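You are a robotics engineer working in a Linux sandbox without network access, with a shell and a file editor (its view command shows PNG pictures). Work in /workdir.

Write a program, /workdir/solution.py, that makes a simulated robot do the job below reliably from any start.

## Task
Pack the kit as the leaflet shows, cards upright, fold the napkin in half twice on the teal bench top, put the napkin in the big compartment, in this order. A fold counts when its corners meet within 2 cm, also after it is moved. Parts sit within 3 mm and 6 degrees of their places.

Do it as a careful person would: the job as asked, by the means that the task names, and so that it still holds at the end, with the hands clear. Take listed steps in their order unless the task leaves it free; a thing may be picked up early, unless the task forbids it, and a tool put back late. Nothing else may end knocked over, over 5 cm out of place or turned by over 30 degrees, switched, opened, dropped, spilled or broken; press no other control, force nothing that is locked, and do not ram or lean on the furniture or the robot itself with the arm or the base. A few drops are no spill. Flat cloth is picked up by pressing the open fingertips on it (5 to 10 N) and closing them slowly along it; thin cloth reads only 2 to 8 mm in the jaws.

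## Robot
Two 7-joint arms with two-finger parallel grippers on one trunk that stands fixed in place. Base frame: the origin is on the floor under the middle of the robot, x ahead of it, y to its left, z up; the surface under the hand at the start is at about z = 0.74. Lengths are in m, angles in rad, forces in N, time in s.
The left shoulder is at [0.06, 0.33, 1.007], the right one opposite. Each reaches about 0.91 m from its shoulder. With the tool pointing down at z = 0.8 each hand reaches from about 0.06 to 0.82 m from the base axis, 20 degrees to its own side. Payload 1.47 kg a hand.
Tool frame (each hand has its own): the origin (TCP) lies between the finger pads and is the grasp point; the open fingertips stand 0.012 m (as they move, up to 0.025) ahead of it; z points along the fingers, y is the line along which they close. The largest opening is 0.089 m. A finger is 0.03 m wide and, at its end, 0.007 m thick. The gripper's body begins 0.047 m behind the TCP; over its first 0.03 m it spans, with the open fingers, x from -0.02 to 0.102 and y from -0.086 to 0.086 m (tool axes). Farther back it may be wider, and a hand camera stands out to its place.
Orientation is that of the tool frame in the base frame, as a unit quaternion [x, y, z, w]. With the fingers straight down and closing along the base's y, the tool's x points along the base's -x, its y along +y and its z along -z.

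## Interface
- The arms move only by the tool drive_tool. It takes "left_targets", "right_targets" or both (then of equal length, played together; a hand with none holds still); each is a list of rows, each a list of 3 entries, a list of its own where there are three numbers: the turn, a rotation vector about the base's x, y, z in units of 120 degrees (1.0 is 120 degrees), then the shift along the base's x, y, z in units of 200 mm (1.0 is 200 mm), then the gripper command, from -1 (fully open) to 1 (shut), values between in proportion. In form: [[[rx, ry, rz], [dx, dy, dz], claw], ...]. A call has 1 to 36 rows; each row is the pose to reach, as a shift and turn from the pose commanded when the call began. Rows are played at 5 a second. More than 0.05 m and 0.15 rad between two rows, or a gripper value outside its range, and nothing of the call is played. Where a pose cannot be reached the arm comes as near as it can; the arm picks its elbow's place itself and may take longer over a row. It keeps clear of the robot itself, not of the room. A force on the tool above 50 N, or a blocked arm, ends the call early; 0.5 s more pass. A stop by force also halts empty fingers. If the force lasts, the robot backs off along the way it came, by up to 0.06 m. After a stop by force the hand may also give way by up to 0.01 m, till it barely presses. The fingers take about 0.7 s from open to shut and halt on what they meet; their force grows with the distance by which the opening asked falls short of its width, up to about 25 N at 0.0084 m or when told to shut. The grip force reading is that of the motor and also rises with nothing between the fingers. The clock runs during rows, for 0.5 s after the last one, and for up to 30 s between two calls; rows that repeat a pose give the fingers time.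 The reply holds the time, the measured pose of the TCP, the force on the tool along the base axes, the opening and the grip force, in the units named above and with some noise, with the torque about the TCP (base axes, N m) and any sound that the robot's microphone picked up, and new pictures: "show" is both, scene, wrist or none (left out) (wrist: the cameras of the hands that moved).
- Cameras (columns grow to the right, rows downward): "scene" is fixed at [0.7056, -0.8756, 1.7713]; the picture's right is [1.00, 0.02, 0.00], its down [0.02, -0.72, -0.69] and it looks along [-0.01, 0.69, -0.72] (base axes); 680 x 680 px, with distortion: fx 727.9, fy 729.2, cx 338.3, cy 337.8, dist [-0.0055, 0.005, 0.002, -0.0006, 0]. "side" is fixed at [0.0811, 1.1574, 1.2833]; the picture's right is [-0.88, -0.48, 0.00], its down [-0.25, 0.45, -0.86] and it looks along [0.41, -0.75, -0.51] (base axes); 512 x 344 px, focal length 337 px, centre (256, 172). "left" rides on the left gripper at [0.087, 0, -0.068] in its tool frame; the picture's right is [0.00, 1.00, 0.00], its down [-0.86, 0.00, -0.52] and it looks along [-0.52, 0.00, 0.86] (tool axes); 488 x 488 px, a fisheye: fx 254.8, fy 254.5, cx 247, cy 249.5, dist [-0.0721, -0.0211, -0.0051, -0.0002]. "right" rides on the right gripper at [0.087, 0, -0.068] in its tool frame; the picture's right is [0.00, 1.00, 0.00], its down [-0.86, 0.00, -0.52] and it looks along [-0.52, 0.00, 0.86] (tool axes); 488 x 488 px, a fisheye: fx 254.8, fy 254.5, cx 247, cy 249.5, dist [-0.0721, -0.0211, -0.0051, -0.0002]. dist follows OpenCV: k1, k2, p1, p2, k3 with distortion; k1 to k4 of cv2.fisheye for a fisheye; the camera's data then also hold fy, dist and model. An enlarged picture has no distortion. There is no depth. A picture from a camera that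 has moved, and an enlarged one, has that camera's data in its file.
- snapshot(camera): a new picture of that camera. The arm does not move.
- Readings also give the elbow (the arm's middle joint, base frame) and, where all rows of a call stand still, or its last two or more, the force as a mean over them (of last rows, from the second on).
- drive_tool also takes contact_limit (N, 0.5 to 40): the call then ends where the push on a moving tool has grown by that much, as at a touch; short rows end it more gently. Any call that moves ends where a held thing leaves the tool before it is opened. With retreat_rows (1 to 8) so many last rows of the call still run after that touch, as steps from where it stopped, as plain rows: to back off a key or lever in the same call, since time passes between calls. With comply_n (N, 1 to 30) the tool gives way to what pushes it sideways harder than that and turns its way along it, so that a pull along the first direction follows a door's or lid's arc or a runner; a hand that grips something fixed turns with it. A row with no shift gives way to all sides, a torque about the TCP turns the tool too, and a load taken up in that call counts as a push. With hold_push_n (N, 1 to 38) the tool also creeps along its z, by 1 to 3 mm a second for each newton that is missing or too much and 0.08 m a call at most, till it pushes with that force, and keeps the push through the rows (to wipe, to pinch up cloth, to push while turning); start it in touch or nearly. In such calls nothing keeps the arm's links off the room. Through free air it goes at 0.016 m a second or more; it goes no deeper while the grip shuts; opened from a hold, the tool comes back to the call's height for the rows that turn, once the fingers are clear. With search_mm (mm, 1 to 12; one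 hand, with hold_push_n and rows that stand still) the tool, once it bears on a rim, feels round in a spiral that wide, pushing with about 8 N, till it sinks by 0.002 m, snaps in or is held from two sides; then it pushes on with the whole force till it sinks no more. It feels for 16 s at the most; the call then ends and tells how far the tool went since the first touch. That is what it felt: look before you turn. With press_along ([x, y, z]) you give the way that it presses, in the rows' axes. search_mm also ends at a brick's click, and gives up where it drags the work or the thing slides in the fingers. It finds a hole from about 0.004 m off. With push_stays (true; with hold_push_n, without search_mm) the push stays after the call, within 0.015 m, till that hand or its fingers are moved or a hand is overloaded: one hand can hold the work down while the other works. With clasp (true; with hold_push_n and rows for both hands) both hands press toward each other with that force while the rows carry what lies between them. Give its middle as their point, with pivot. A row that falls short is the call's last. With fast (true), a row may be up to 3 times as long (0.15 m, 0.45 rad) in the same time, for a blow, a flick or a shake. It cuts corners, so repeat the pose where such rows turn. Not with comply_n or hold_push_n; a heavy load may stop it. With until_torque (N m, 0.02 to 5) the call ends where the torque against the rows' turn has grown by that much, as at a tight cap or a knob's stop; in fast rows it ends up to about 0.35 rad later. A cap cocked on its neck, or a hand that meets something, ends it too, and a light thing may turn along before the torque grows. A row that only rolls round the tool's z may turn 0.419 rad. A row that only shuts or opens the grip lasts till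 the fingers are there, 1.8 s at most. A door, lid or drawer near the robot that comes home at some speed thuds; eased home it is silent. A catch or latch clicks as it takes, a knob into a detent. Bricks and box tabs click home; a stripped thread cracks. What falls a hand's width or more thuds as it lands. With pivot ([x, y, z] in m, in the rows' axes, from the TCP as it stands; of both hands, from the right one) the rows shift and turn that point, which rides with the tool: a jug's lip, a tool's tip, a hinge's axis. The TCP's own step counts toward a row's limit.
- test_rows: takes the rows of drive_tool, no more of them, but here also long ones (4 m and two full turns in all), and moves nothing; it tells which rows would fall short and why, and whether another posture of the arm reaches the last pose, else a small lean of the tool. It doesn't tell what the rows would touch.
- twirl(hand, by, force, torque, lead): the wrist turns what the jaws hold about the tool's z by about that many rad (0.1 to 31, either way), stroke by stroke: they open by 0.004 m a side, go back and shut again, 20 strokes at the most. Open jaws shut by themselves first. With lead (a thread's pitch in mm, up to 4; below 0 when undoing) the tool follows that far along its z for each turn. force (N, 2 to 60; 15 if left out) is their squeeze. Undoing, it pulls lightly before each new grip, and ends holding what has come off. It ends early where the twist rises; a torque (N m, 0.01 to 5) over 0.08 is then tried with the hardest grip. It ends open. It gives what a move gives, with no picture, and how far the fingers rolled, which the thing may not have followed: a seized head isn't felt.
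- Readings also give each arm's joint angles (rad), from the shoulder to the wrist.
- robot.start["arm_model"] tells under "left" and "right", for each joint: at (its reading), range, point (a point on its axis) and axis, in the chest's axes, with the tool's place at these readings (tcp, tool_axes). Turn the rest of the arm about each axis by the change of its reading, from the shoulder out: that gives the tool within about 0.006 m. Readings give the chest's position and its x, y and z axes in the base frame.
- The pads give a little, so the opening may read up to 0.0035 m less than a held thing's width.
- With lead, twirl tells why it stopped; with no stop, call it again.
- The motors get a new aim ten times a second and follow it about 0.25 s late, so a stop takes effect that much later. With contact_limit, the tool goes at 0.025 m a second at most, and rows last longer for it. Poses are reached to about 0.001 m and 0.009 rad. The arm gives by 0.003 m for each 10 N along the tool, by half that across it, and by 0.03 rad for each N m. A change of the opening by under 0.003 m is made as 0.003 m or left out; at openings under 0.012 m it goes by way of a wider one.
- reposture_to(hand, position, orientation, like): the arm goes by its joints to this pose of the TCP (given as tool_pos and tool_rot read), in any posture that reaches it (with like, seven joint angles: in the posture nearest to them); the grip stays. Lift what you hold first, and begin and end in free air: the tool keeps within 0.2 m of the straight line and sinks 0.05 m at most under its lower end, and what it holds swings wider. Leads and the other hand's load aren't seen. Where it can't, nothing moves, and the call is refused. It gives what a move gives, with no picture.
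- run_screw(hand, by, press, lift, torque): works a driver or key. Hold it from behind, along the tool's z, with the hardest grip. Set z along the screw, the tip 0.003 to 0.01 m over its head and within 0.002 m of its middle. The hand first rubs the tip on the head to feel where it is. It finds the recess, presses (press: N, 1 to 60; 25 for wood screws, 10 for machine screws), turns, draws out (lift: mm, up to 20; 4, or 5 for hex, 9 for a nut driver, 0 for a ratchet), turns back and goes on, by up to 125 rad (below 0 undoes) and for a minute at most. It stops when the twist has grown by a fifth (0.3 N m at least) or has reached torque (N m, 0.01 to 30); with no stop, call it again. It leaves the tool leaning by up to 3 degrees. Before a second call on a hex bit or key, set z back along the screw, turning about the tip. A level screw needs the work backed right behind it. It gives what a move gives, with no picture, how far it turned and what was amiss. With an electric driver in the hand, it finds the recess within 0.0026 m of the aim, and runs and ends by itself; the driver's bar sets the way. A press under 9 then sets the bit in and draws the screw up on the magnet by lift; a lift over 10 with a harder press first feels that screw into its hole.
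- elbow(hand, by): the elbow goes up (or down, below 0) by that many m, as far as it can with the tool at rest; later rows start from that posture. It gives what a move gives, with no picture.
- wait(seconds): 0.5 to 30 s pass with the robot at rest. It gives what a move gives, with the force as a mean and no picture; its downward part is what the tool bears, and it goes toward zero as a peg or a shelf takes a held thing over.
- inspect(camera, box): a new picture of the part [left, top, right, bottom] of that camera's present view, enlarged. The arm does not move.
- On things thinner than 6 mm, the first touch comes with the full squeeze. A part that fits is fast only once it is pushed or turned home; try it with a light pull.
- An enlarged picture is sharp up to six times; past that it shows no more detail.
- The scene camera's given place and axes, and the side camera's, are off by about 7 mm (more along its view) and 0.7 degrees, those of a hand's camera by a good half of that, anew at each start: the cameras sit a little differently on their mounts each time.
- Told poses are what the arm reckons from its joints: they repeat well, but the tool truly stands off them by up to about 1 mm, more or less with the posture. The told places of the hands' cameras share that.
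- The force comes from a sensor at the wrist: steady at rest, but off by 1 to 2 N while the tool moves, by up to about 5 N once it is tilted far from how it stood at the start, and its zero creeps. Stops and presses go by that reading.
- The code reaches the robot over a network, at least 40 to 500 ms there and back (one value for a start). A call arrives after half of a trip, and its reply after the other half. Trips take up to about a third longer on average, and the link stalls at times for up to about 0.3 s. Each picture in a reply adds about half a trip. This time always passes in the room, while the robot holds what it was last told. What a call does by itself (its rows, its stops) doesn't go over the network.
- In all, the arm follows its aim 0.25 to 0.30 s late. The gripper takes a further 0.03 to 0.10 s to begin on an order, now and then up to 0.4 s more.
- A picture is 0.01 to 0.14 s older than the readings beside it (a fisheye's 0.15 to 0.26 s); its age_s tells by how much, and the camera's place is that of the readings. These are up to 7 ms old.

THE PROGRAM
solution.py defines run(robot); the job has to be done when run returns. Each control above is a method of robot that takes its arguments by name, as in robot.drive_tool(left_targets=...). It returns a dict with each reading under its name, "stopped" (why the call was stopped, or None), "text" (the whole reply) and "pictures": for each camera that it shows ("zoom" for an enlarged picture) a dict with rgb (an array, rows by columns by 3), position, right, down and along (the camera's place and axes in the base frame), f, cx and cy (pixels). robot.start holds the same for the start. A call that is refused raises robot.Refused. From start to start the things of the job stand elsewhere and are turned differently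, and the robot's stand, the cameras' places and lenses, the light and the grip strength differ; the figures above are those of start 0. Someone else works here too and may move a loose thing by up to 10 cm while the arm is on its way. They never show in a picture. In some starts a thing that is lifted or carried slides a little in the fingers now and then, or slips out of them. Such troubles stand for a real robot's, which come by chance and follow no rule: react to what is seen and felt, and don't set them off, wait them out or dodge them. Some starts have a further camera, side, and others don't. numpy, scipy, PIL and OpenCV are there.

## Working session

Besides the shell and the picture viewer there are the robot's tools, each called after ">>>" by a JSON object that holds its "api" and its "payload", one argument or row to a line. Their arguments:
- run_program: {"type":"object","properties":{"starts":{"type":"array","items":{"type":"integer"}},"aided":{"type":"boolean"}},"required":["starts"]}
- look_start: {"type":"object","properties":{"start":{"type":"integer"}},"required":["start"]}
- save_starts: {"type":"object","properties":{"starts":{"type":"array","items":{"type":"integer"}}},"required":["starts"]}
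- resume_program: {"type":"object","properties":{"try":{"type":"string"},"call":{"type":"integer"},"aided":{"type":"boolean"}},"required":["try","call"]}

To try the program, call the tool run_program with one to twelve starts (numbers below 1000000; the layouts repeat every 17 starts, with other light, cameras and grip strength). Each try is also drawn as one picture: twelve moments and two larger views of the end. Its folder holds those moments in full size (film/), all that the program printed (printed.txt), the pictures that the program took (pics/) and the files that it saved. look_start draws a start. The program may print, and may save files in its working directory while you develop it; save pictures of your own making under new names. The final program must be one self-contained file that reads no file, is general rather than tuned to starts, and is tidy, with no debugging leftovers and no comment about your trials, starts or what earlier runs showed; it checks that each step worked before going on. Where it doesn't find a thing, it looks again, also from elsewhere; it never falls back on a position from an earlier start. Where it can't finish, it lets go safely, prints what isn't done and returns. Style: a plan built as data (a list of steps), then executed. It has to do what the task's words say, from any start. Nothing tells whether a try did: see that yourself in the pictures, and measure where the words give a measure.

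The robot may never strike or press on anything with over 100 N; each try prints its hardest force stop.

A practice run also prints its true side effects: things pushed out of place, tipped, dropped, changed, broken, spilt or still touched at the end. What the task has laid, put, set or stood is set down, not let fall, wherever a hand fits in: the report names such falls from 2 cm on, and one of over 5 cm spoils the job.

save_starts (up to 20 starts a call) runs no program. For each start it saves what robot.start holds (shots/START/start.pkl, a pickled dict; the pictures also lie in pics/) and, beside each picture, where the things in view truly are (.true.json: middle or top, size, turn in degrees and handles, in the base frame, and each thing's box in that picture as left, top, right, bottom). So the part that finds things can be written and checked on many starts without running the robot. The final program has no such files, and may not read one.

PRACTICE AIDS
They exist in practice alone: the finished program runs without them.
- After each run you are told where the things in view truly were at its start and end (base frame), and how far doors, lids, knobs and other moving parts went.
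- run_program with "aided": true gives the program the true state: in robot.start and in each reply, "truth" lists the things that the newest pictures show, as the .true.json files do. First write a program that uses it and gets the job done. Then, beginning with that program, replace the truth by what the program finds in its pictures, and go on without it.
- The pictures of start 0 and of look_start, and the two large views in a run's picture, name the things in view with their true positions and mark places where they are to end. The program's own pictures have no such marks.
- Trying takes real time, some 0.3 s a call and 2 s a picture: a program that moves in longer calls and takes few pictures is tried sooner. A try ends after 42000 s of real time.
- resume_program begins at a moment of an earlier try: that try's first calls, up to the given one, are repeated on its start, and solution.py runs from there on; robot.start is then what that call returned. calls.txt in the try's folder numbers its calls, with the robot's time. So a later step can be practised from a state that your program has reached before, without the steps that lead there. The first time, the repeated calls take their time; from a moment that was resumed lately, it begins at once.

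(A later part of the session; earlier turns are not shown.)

>>> {"api": "run_program", "payload": {
  "starts": [10,15,21,85,36,11,9],
  "aided": true
}}

```text
start 10: the program ran to its end; ended at 857 s after 547 calls; force stops 0; side effects: none; picture: runs/091_start10/film.png
truly, at the start (base frame, m): gift box middle [0.581, -0.028, 0.758], turned -92.0 degrees; dill seed jar middle [0.395, -0.299, 0.773], turned -117.0 degrees; mustard seed jar middle [0.856, -0.262, 0.773], turned -14.0 degrees; chilli flake jar middle [0.62, -0.315, 0.773], turned -172.0 degrees; peppercorn jar middle [0.504, -0.463, 0.773], turned 13.0 degrees; garlic bulb middle [0.366, -0.386, 0.766], turned 112.0 degrees; salt pot middle [0.938, -0.289, 0.769], turned 136.0 degrees; vinegar bottle middle [0.519, -0.307, 0.793], turned 26.0 degrees; wooden tamper middle [0.593, -0.395, 0.785], turned 179.0 degrees; box divider middle [0.584, -0.208, 0.767], turned 2.0 degrees; gift card middle [0.754, -0.201, 0.773], turned 2.0 degrees; kit price ticket middle [0.703, -0.38, 0.769], turned -73.0 degrees; napkin middle [0.604, 0.291, 0.742], its own corners [[0.469, 0.461, 0.741], [0.435, 0.156, 0.741], [0.739, 0.117, 0.741], [0.774, 0.43, 0.741]], 92% lying open; teal bench top top [0.613, 0.09, 0.74], turned -90.0 degrees; big compartment top [0.526, -0.026, 0.746], turned -92.0 degrees; divider rack middle [0.639, -0.206, 0.748], turned 2.0 degrees
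truly, at the end (base frame, m): gift box middle [0.581, -0.028, 0.758], turned -92.0 degrees; dill seed jar middle [0.673, 0.048, 0.779], turned -80.0 degrees; mustard seed jar middle [0.671, -0.004, 0.779], turned 4.0 degrees; chilli flake jar middle [0.669, -0.057, 0.779], turned -144.0 degrees; peppercorn jar middle [0.667, -0.111, 0.779], turned 52.0 degrees; garlic bulb middle [0.73, 0.045, 0.772], turned 175.0 degrees; salt pot middle [0.726, -0.007, 0.775], turned 114.0 degrees; vinegar bottle middle [0.725, -0.06, 0.799], turned 46.0 degrees; wooden tamper middle [0.722, -0.112, 0.791], turned -144.0 degrees; box divider middle [0.636, -0.03, 0.769], turned 87.0 degrees; gift card middle [0.408, 0.016, 0.773], turned 88.0 degrees; kit price ticket middle [0.405, -0.078, 0.769], turned -92.0 degrees; napkin middle [0.604, 0.291, 0.742], its own corners [[0.469, 0.461, 0.741], [0.435, 0.156, 0.741], [0.739, 0.117, 0.741], [0.774, 0.43, 0.741]], 92% lying open; teal bench top top [0.613, 0.09, 0.74], turned -90.0 degrees; big compartment top [0.526, -0.025, 0.746], turned -92.0 degrees; cup tread middle [0.488, -0.81, 0.746], turned -90.0 degrees
Looking again: the divider slipped out of the fingers.
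Looking again: the salt pot slipped out of the fingers.

start 15: the program ran to its end; ended at 681 s after 413 calls; force stops 0; side effects: none; picture: runs/091_start15/film.png
truly, at the start (base frame, m): gift box middle [0.616, -0.059, 0.758], turned -90.0 degrees; dill seed jar middle [0.904, -0.138, 0.773], turned -79.0 degrees; mustard seed jar middle [0.374, -0.208, 0.773], turned -154.0 degrees; chilli flake jar middle [0.464, -0.326, 0.773], turned -51.0 degrees; peppercorn jar middle [0.669, -0.356, 0.773], turned 107.0 degrees; garlic bulb middle [0.55, -0.31, 0.766], turned -27.0 degrees; salt pot middle [0.635, -0.285, 0.769], turned 35.0 degrees; vinegar bottle middle [0.533, -0.427, 0.793], turned -173.0 degrees; wooden tamper middle [0.32, -0.292, 0.785], turned 84.0 degrees; box divider middle [0.544, -0.213, 0.767], turned -1.0 degrees; gift card middle [0.714, -0.215, 0.773], turned -1.0 degrees; kit price ticket middle [0.731, -0.381, 0.769], turned -96.0 degrees; napkin middle [0.559, 0.305, 0.742], its own corners [[0.377, 0.425, 0.741], [0.44, 0.125, 0.741], [0.742, 0.182, 0.741], [0.677, 0.49, 0.741]], 93% lying open; teal bench top top [0.613, 0.09, 0.74], turned -90.0 degrees; big compartment top [0.56, -0.058, 0.746], turned -90.0 degrees; divider rack middle [0.599, -0.213, 0.748], turned -1.0 degrees
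truly, at the end (base frame, m): gift box middle [0.616, -0.059, 0.758], turned -90.0 degrees; dill seed jar middle [0.705, 0.02, 0.779], turned -100.0 degrees; mustard seed jar middle [0.704, -0.033, 0.779], turned -84.0 degrees; chilli flake jar middle [0.704, -0.086, 0.779], turned -41.0 degrees; peppercorn jar middle [0.704, -0.139, 0.779], turned 117.0 degrees; garlic bulb middle [0.76, 0.02, 0.772], turned -9.0 degrees; salt pot middle [0.76, -0.033, 0.775], turned 55.0 degrees; vinegar bottle middle [0.76, -0.086, 0.799], turned -144.0 degrees; wooden tamper middle [0.759, -0.139, 0.791], turned 114.0 degrees; box divider middle [0.671, -0.059, 0.769], turned 90.0 degrees; gift card middle [0.443, -0.022, 0.773], turned 90.0 degrees; kit price ticket middle [0.444, -0.116, 0.769], turned -90.0 degrees; napkin middle [0.559, 0.305, 0.742], its own corners [[0.377, 0.425, 0.741], [0.44, 0.125, 0.741], [0.742, 0.182, 0.741], [0.677, 0.49, 0.741]], 93% lying open; teal bench top top [0.613, 0.09, 0.74], turned -90.0 degrees; big compartment top [0.56, -0.058, 0.746], turned -90.0 degrees; cup tread middle [0.488, -0.81, 0.746], turned -90.0 degrees

start 21: the program ran to its end; ended at 850 s after 481 calls; force stops 0; side effects: none; picture: runs/091_start21/film.png
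truly, at the start (base frame, m): gift box middle [0.631, -0.161, 0.758], turned -90.0 degrees; dill seed jar middle [0.597, -0.43, 0.773], turned 55.0 degrees; mustard seed jar middle [0.303, -0.295, 0.773], turned -2.0 degrees; chilli flake jar middle [0.916, -0.206, 0.773], turned -141.0 degrees; peppercorn jar middle [0.402, -0.322, 0.773], turned 72.0 degrees; garlic bulb middle [0.419, -0.427, 0.766], turned -168.0 degrees; salt pot middle [0.703, -0.442, 0.769], turned 52.0 degrees; vinegar bottle middle [0.656, -0.549, 0.793], turned -92.0 degrees; wooden tamper middle [0.495, -0.56, 0.785], turned 176.0 degrees; box divider middle [0.576, -0.321, 0.767], turned 1.0 degrees; gift card middle [0.746, -0.319, 0.773], turned 1.0 degrees; kit price ticket middle [0.822, -0.39, 0.769], turned -72.0 degrees; napkin middle [0.563, 0.199, 0.742], its own corners [[0.405, 0.349, 0.741], [0.414, 0.043, 0.741], [0.721, 0.045, 0.741], [0.712, 0.36, 0.741]], 92% lying open; teal bench top top [0.613, -0.01, 0.74], turned -90.0 degrees; big compartment top [0.575, -0.161, 0.746], turned -90.0 degrees; divider rack middle [0.631, -0.321, 0.748], turned 1.0 degrees
truly, at the end (base frame, m): gift box middle [0.631, -0.161, 0.758], turned -90.0 degrees; dill seed jar middle [0.719, -0.08, 0.779], turned 86.0 degrees; mustard seed jar middle [0.72, -0.134, 0.779], turned -3.0 degrees; chilli flake jar middle [0.72, -0.187, 0.779], turned -100.0 degrees; peppercorn jar middle [0.721, -0.239, 0.779], turned 82.0 degrees; garlic bulb middle [0.774, -0.081, 0.772], turned -150.0 degrees; salt pot middle [0.775, -0.134, 0.775], turned 82.0 degrees; vinegar bottle middle [0.775, -0.187, 0.799], turned -62.0 degrees; wooden tamper middle [0.775, -0.24, 0.791], turned -114.0 degrees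; box divider middle [0.687, -0.161, 0.769], turned 90.0 degrees; gift card middle [0.457, -0.125, 0.773], turned 90.0 degrees; kit price ticket middle [0.458, -0.219, 0.769], turned -90.0 degrees; napkin middle [0.563, 0.199, 0.742], its own corners [[0.405, 0.349, 0.741], [0.414, 0.043, 0.741], [0.721, 0.045, 0.741], [0.712, 0.36, 0.741]], 92% lying open; teal bench top top [0.613, -0.01, 0.74], turned -90.0 degrees; big compartment top [0.575, -0.161, 0.746], turned -90.0 degrees; cup tread middle [0.488, -0.91, 0.746], turned -90.0 degrees

start 85: the program ran to its end; ended at 954 s after 597 calls; force stops 0; side effects: none; picture: runs/091_start85/film.png
truly, at the start (base frame, m): gift box middle [0.646, 0.064, 0.758], turned -89.0 degrees; dill seed jar middle [0.852, -0.324, 0.773], turned 113.0 degrees; mustard seed jar middle [0.646, -0.213, 0.773], turned -30.0 degrees; chilli flake jar middle [0.744, -0.319, 0.773], turned -59.0 degrees; peppercorn jar middle [0.513, -0.295, 0.773], turned 111.0 degrees; garlic bulb middle [0.748, -0.182, 0.766], turned 120.0 degrees; salt pot middle [0.579, -0.267, 0.769], turned -10.0 degrees; vinegar bottle middle [0.74, -0.253, 0.793], turned 151.0 degrees; wooden tamper middle [0.379, -0.115, 0.785], turned -33.0 degrees; box divider middle [0.63, -0.123, 0.767], turned 0.0 degrees; gift card middle [0.8, -0.122, 0.773], turned 0.0 degrees; kit price ticket middle [0.899, -0.119, 0.769], turned -76.0 degrees; napkin middle [0.617, 0.405, 0.742], its own corners [[0.417, 0.49, 0.741], [0.532, 0.207, 0.741], [0.819, 0.317, 0.741], [0.699, 0.609, 0.741]], 93% lying open; teal bench top top [0.663, 0.19, 0.74], turned -90.0 degrees; big compartment top [0.59, 0.063, 0.746], turned -89.0 degrees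; cup tread middle [0.538, -0.71, 0.746], turned -90.0 degrees
truly, at the end (base frame, m): gift box middle [0.646, 0.064, 0.758], turned -89.0 degrees; dill seed jar middle [0.733, 0.145, 0.779], turned 124.0 degrees; mustard seed jar middle [0.733, 0.092, 0.779], turned -49.0 degrees; chilli flake jar middle [0.734, 0.04, 0.779], turned -28.0 degrees; peppercorn jar middle [0.735, -0.014, 0.779], turned 112.0 degrees; garlic bulb middle [0.788, 0.146, 0.772], turned -178.0 degrees; salt pot middle [0.79, 0.093, 0.775], turned -9.0 degrees; vinegar bottle middle [0.791, 0.039, 0.799], turned 150.0 degrees; wooden tamper middle [0.791, -0.014, 0.791], turned -73.0 degrees; box divider middle [0.701, 0.065, 0.769], turned 91.0 degrees; gift card middle [0.473, 0.098, 0.773], turned 91.0 degrees; kit price ticket middle [0.473, 0.004, 0.769], turned -89.0 degrees; napkin middle [0.617, 0.405, 0.742], its own corners [[0.417, 0.49, 0.741], [0.532, 0.207, 0.741], [0.819, 0.317, 0.741], [0.699, 0.609, 0.741]], 93% lying open; teal bench top top [0.663, 0.19, 0.74], turned -90.0 degrees; big compartment top [0.59, 0.063, 0.746], turned -89.0 degrees; cup tread middle [0.538, -0.71, 0.746], turned -90.0 degrees
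Looking again: the vinegar bottle slipped out of the fingers.

start 36: the program ran to its end; ended at 692 s after 441 calls; force stops 0; side effects: none; picture: runs/091_start36/film.png
truly, at the start (base frame, m): gift box middle [0.568, 0.052, 0.758], turned -92.0 degrees; dill seed jar middle [0.302, -0.126, 0.773], turned 165.0 degrees; mustard seed jar middle [0.623, -0.242, 0.773], turned 55.0 degrees; chilli flake jar middle [0.612, -0.331, 0.773], turned 174.0 degrees; peppercorn jar middle [0.555, -0.254, 0.773], turned 91.0 degrees; garlic bulb middle [0.38, -0.127, 0.766], turned 72.0 degrees; salt pot middle [0.54, -0.164, 0.769], turned -179.0 degrees; vinegar bottle middle [0.884, -0.172, 0.793], turned -49.0 degrees; wooden tamper middle [0.701, -0.195, 0.785], turned 160.0 degrees; box divider middle [0.595, -0.109, 0.767], turned -1.0 degrees; gift card middle [0.765, -0.112, 0.773], turned -1.0 degrees; kit price ticket middle [0.794, -0.246, 0.769], turned -89.0 degrees; napkin middle [0.586, 0.447, 0.742], its own corners [[0.391, 0.543, 0.741], [0.49, 0.254, 0.741], [0.783, 0.348, 0.741], [0.68, 0.645, 0.741]], 93% lying open; teal bench top top [0.613, 0.19, 0.74], turned -90.0 degrees; big compartment top [0.512, 0.054, 0.746], turned -92.0 degrees; cup tread middle [0.488, -0.71, 0.746], turned -90.0 degrees
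truly, at the end (base frame, m): gift box middle [0.571, 0.052, 0.758], turned -92.0 degrees; dill seed jar middle [0.663, 0.128, 0.779], turned -138.0 degrees; mustard seed jar middle [0.661, 0.077, 0.779], turned 83.0 degrees; chilli flake jar middle [0.659, 0.023, 0.779], turned -159.0 degrees; peppercorn jar middle [0.657, -0.03, 0.779], turned 108.0 degrees; garlic bulb middle [0.718, 0.126, 0.772], turned 105.0 degrees; salt pot middle [0.716, 0.074, 0.775], turned -131.0 degrees; vinegar bottle middle [0.715, 0.019, 0.799], turned -61.0 degrees; wooden tamper middle [0.712, -0.032, 0.791], turned 178.0 degrees; box divider middle [0.626, 0.049, 0.769], turned 88.0 degrees; gift card middle [0.401, 0.094, 0.773], turned 88.0 degrees; kit price ticket middle [0.395, 0.002, 0.769], turned -92.0 degrees; napkin middle [0.586, 0.447, 0.742], its own corners [[0.391, 0.543, 0.741], [0.49, 0.254, 0.741], [0.783, 0.348, 0.741], [0.68, 0.645, 0.741]], 93% lying open; teal bench top top [0.613, 0.19, 0.74], turned -90.0 degrees; big compartment top [0.515, 0.054, 0.746], turned -92.0 degrees; cup tread middle [0.488, -0.71, 0.746], turned -90.0 degrees

start 11: the program ran to its end; ended at 900 s after 537 calls; force stops 0; side effects: none; picture: runs/091_start11/film.png
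truly, at the start (base frame, m): gift box middle [0.576, -0.142, 0.758], turned -85.0 degrees; dill seed jar middle [0.677, -0.525, 0.773], turned -157.0 degrees; mustard seed jar middle [0.644, -0.418, 0.773], turned -173.0 degrees; chilli flake jar middle [0.866, -0.337, 0.773], turned 50.0 degrees; peppercorn jar middle [0.528, -0.514, 0.773], turned -112.0 degrees; garlic bulb middle [0.704, -0.415, 0.766], turned -147.0 degrees; salt pot middle [0.507, -0.441, 0.769], turned 86.0 degrees; vinegar bottle middle [0.365, -0.49, 0.793], turned 17.0 degrees; wooden tamper middle [0.354, -0.382, 0.785], turned -50.0 degrees; box divider middle [0.55, -0.344, 0.767], turned -1.0 degrees; gift card middle [0.72, -0.345, 0.773], turned -1.0 degrees; kit price ticket middle [0.855, -0.428, 0.769], turned -71.0 degrees; napkin middle [0.594, 0.24, 0.742], its own corners [[0.439, 0.393, 0.741], [0.442, 0.087, 0.741], [0.749, 0.084, 0.741], [0.745, 0.399, 0.741]], 92% lying open; teal bench top top [0.613, -0.01, 0.74], turned -90.0 degrees; big compartment top [0.52, -0.147, 0.746], turned -85.0 degrees; divider rack middle [0.605, -0.345, 0.748], turned -1.0 degrees
truly, at the end (base frame, m): gift box middle [0.576, -0.143, 0.758], turned -85.0 degrees; dill seed jar middle [0.657, -0.055, 0.779], turned -111.0 degrees; mustard seed jar middle [0.661, -0.107, 0.779], turned -40.0 degrees; chilli flake jar middle [0.666, -0.16, 0.779], turned 106.0 degrees; peppercorn jar middle [0.671, -0.213, 0.779], turned -80.0 degrees; garlic bulb middle [0.712, -0.05, 0.772], turned -175.0 degrees; salt pot middle [0.716, -0.102, 0.775], turned 122.0 degrees; vinegar bottle middle [0.722, -0.156, 0.799], turned 61.0 degrees; wooden tamper middle [0.727, -0.209, 0.791], turned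 6.0 degrees; box divider middle [0.631, -0.138, 0.769], turned 95.0 degrees; gift card middle [0.4, -0.122, 0.773], turned 95.0 degrees; kit price ticket middle [0.411, -0.216, 0.769], turned -85.0 degrees; napkin middle [0.594, 0.24, 0.742], its own corners [[0.439, 0.393, 0.741], [0.442, 0.087, 0.741], [0.749, 0.084, 0.741], [0.745, 0.399, 0.741]], 92% lying open; teal bench top top [0.613, -0.01, 0.74], turned -90.0 degrees; big compartment top [0.52, -0.148, 0.746], turned -85.0 degrees; cup tread middle [0.488, -0.91, 0.746], turned -90.0 degrees
Looking again: the mustard jar slipped out of the fingers.

start 9: the program ran to its end; ended at 707 s after 449 calls; force stops 0; side effects: none; picture: runs/091_start9/film.png
truly, at the start (base frame, m): gift box middle [0.628, -0.052, 0.758], turned -91.0 degrees; dill seed jar middle [0.62, -0.397, 0.773], turned 153.0 degrees; mustard seed jar middle [0.483, -0.329, 0.773], turned -65.0 degrees; chilli flake jar middle [0.695, -0.274, 0.773], turned 47.0 degrees; peppercorn jar middle [0.513, -0.44, 0.773], turned -20.0 degrees; garlic bulb middle [0.69, -0.454, 0.766], turned 136.0 degrees; salt pot middle [0.575, -0.311, 0.769], turned 104.0 degrees; vinegar bottle middle [0.815, -0.398, 0.793], turned 61.0 degrees; wooden tamper middle [0.672, -0.348, 0.785], turned 90.0 degrees; box divider middle [0.573, -0.215, 0.767], turned 0.0 degrees; gift card middle [0.743, -0.214, 0.773], turned 0.0 degrees; kit price ticket middle [0.861, -0.306, 0.769], turned -97.0 degrees; napkin middle [0.583, 0.301, 0.742], its own corners [[0.415, 0.439, 0.741], [0.446, 0.134, 0.741], [0.752, 0.159, 0.741], [0.72, 0.473, 0.741]], 92% lying open; teal bench top top [0.613, 0.09, 0.74], turned -90.0 degrees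; big compartment top [0.572, -0.052, 0.746], turned -91.0 degrees; cup tread middle [0.488, -0.81, 0.746], turned -90.0 degrees
truly, at the end (base frame, m): gift box middle [0.63, -0.052, 0.758], turned -91.0 degrees; dill seed jar middle [0.719, 0.027, 0.779], turned -167.0 degrees; mustard seed jar middle [0.719, -0.026, 0.779], turned -56.0 degrees; chilli flake jar middle [0.718, -0.078, 0.779], turned 56.0 degrees; peppercorn jar middle [0.718, -0.132, 0.779], turned 10.0 degrees; garlic bulb middle [0.775, 0.026, 0.772], turned 108.0 degrees; salt pot middle [0.775, -0.026, 0.775], turned 83.0 degrees; vinegar bottle middle [0.774, -0.08, 0.799], turned 90.0 degrees; wooden tamper middle [0.774, -0.133, 0.791], turned 120.0 degrees; box divider middle [0.685, -0.052, 0.769], turned 89.0 degrees; gift card middle [0.459, -0.015, 0.773], turned 89.0 degrees; kit price ticket middle [0.456, -0.108, 0.769], turned -91.0 degrees; napkin middle [0.583, 0.301, 0.742], its own corners [[0.415, 0.439, 0.741], [0.446, 0.134, 0.741], [0.752, 0.159, 0.741], [0.72, 0.473, 0.741]], 92% lying open; teal bench top top [0.613, 0.09, 0.74], turned -90.0 degrees; big compartment top [0.574, -0.052, 0.746], turned -91.0 degrees; cup tread middle [0.488, -0.81, 0.746], turned -90.0 degrees
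```

```bash
cd /workdir && ls && ls dev && ls -d runs/091_* && wc -l dev/p[0-9]_*.py
```

```text
__pycache__
b.sh
bak
dev
f.sh
pics
r.sh
runs
shots
solution.py
start0
tools_montage.py
a85.py
a88.py
base.py
cal.py
core.py
dbg.py
drop.py
e1.py
e10.py
e2.py
e3.py
e4.py
e5.py
e6.py
e7.py
e8.py
e9.py
e_calib.py
ed.py
ex1.py
fast.py
fitgeo.py
fix006.pkl
full.py
k1.py
k2.py
k3.py
lib.py
lint.py
mkresume.py
nap.py
nap_only.py
nx.py
old_ex1.py
old_ex2.py
old_fold.py
old_fold2.py
old_fold3.py
old_fold4.py
old_fold5.py
old_fold6.py
old_fold7.py
old_fold8.py
old_stripe.py
p0_base.py
p1_hand.py
p2_edges.py
p3_kit.py
p4_parts.py
p5_plan.py
p6_pack.py
p7_napkin.py
p8_fold.py
p9_job.py
pack_only.py
pk.py
plan_t.py
rc.py
rc2.py
rc3.py
rc4.py
rect.py
res.py
show.py
sq.py
strip.py
tplan.py
x.py
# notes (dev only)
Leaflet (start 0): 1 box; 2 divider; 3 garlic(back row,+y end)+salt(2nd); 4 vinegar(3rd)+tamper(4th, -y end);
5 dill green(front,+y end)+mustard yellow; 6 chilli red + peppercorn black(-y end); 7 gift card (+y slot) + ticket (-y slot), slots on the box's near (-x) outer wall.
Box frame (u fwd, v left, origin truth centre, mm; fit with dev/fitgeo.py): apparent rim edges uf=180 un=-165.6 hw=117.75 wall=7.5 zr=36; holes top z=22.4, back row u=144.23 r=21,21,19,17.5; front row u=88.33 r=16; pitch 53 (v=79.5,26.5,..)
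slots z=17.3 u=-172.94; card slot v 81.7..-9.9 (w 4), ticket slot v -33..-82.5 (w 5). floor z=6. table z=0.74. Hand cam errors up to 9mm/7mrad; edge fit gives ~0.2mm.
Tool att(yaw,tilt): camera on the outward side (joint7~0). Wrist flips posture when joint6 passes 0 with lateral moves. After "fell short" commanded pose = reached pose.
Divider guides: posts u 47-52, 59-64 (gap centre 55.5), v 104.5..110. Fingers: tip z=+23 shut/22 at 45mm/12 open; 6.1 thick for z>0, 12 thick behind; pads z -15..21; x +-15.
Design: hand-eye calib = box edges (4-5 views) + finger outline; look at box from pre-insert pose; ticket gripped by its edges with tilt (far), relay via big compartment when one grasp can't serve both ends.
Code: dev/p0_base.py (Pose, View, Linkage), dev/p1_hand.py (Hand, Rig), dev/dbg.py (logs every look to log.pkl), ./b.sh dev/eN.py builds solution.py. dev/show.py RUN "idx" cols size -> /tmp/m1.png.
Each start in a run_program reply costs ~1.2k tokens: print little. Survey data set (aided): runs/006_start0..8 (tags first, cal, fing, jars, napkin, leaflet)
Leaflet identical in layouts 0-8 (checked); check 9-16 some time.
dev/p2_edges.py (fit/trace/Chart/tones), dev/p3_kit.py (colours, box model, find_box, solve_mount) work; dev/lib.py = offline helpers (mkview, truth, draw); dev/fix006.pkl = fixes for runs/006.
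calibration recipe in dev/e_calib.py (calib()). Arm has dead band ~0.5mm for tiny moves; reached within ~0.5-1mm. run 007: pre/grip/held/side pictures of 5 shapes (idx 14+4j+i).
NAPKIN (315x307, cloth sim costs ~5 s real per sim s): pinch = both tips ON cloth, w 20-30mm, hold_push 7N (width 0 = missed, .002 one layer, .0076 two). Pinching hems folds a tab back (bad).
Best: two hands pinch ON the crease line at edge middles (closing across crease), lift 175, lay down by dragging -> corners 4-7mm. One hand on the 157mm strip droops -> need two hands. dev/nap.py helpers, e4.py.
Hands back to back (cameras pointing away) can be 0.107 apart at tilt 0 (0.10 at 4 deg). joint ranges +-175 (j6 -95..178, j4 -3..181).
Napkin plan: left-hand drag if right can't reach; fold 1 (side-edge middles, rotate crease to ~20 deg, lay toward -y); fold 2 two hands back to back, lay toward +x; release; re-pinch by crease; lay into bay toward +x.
dev/p7_napkin.py (Cloth, find_cloth) good; dev/p8_fold.py (drag + fold 1 work, run 015). Build: ./b.sh dev/cal.py dev/e6.py. Pinch must close ALONG a free edge. Fold 2 pinch (w40, 7.5N) took only the top layer (width .0026).
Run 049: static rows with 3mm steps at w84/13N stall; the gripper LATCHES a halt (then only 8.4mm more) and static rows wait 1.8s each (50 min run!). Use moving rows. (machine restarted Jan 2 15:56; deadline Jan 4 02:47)
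Run 050: fold-2 w=84 latches weak (right 7-8mm, 10-16N); going back to w=54.
Run 051: fold 2 w54 new geometry OK (18mm; let_go shifted top half 13mm); rear-finger undo moved only top layer (26mm). Resume 051_start6 call 133 = square facing the wall. Trying pin tails + move front finger.
Run 052: stow with pinned tails + FRONT finger undo (land at y=+22) works: 14mm, flat.
NEW BUILD: ./b.sh dev/pk.py dev/full.py (whole job; p9_job.py = final plan/run; say/probe/peek lines are dev only). Troubles depend on the start NUMBER, not the layout (21: chilli slips).
Run 054: pinch apex is NODE-LOCKED (OFF1=5 jumped 13mm) -> OFF1=0. Shear -5 is intrinsic. Stow adds +0..9 to bottom half => lay fold 2 AWAY from robot (A leading, c1 on top). Steep lay tucked the bottom hem. Cards lean after release/tap -> straighten().
Run 055: fold 2 away from robot reachable (W high+low). w54 pinch jams when >2mm off the TOP layer's middle; cumulative shifts -> node jump. delta (inner slip 8-10) absent for wide pinches (w86). Stow flap tucks under (start 34) -> try roll.
Resume build: ./r.sh "RS, STEPS = 38, ['fold_second']" (after mkresume.py 38); resume 055_start38 call 68
runs/091_start10
runs/091_start11
runs/091_start15
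runs/091_start21
runs/091_start36
runs/091_start85
runs/091_start9
  226 dev/p0_base.py
  206 dev/p1_hand.py
  191 dev/p2_edges.py
  113 dev/p3_kit.py
  195 dev/p4_parts.py
   98 dev/p5_plan.py
  363 dev/p6_pack.py
   92 dev/p7_napkin.py
  308 dev/p8_fold.py
   42 dev/p9_job.py
 1834 total
```

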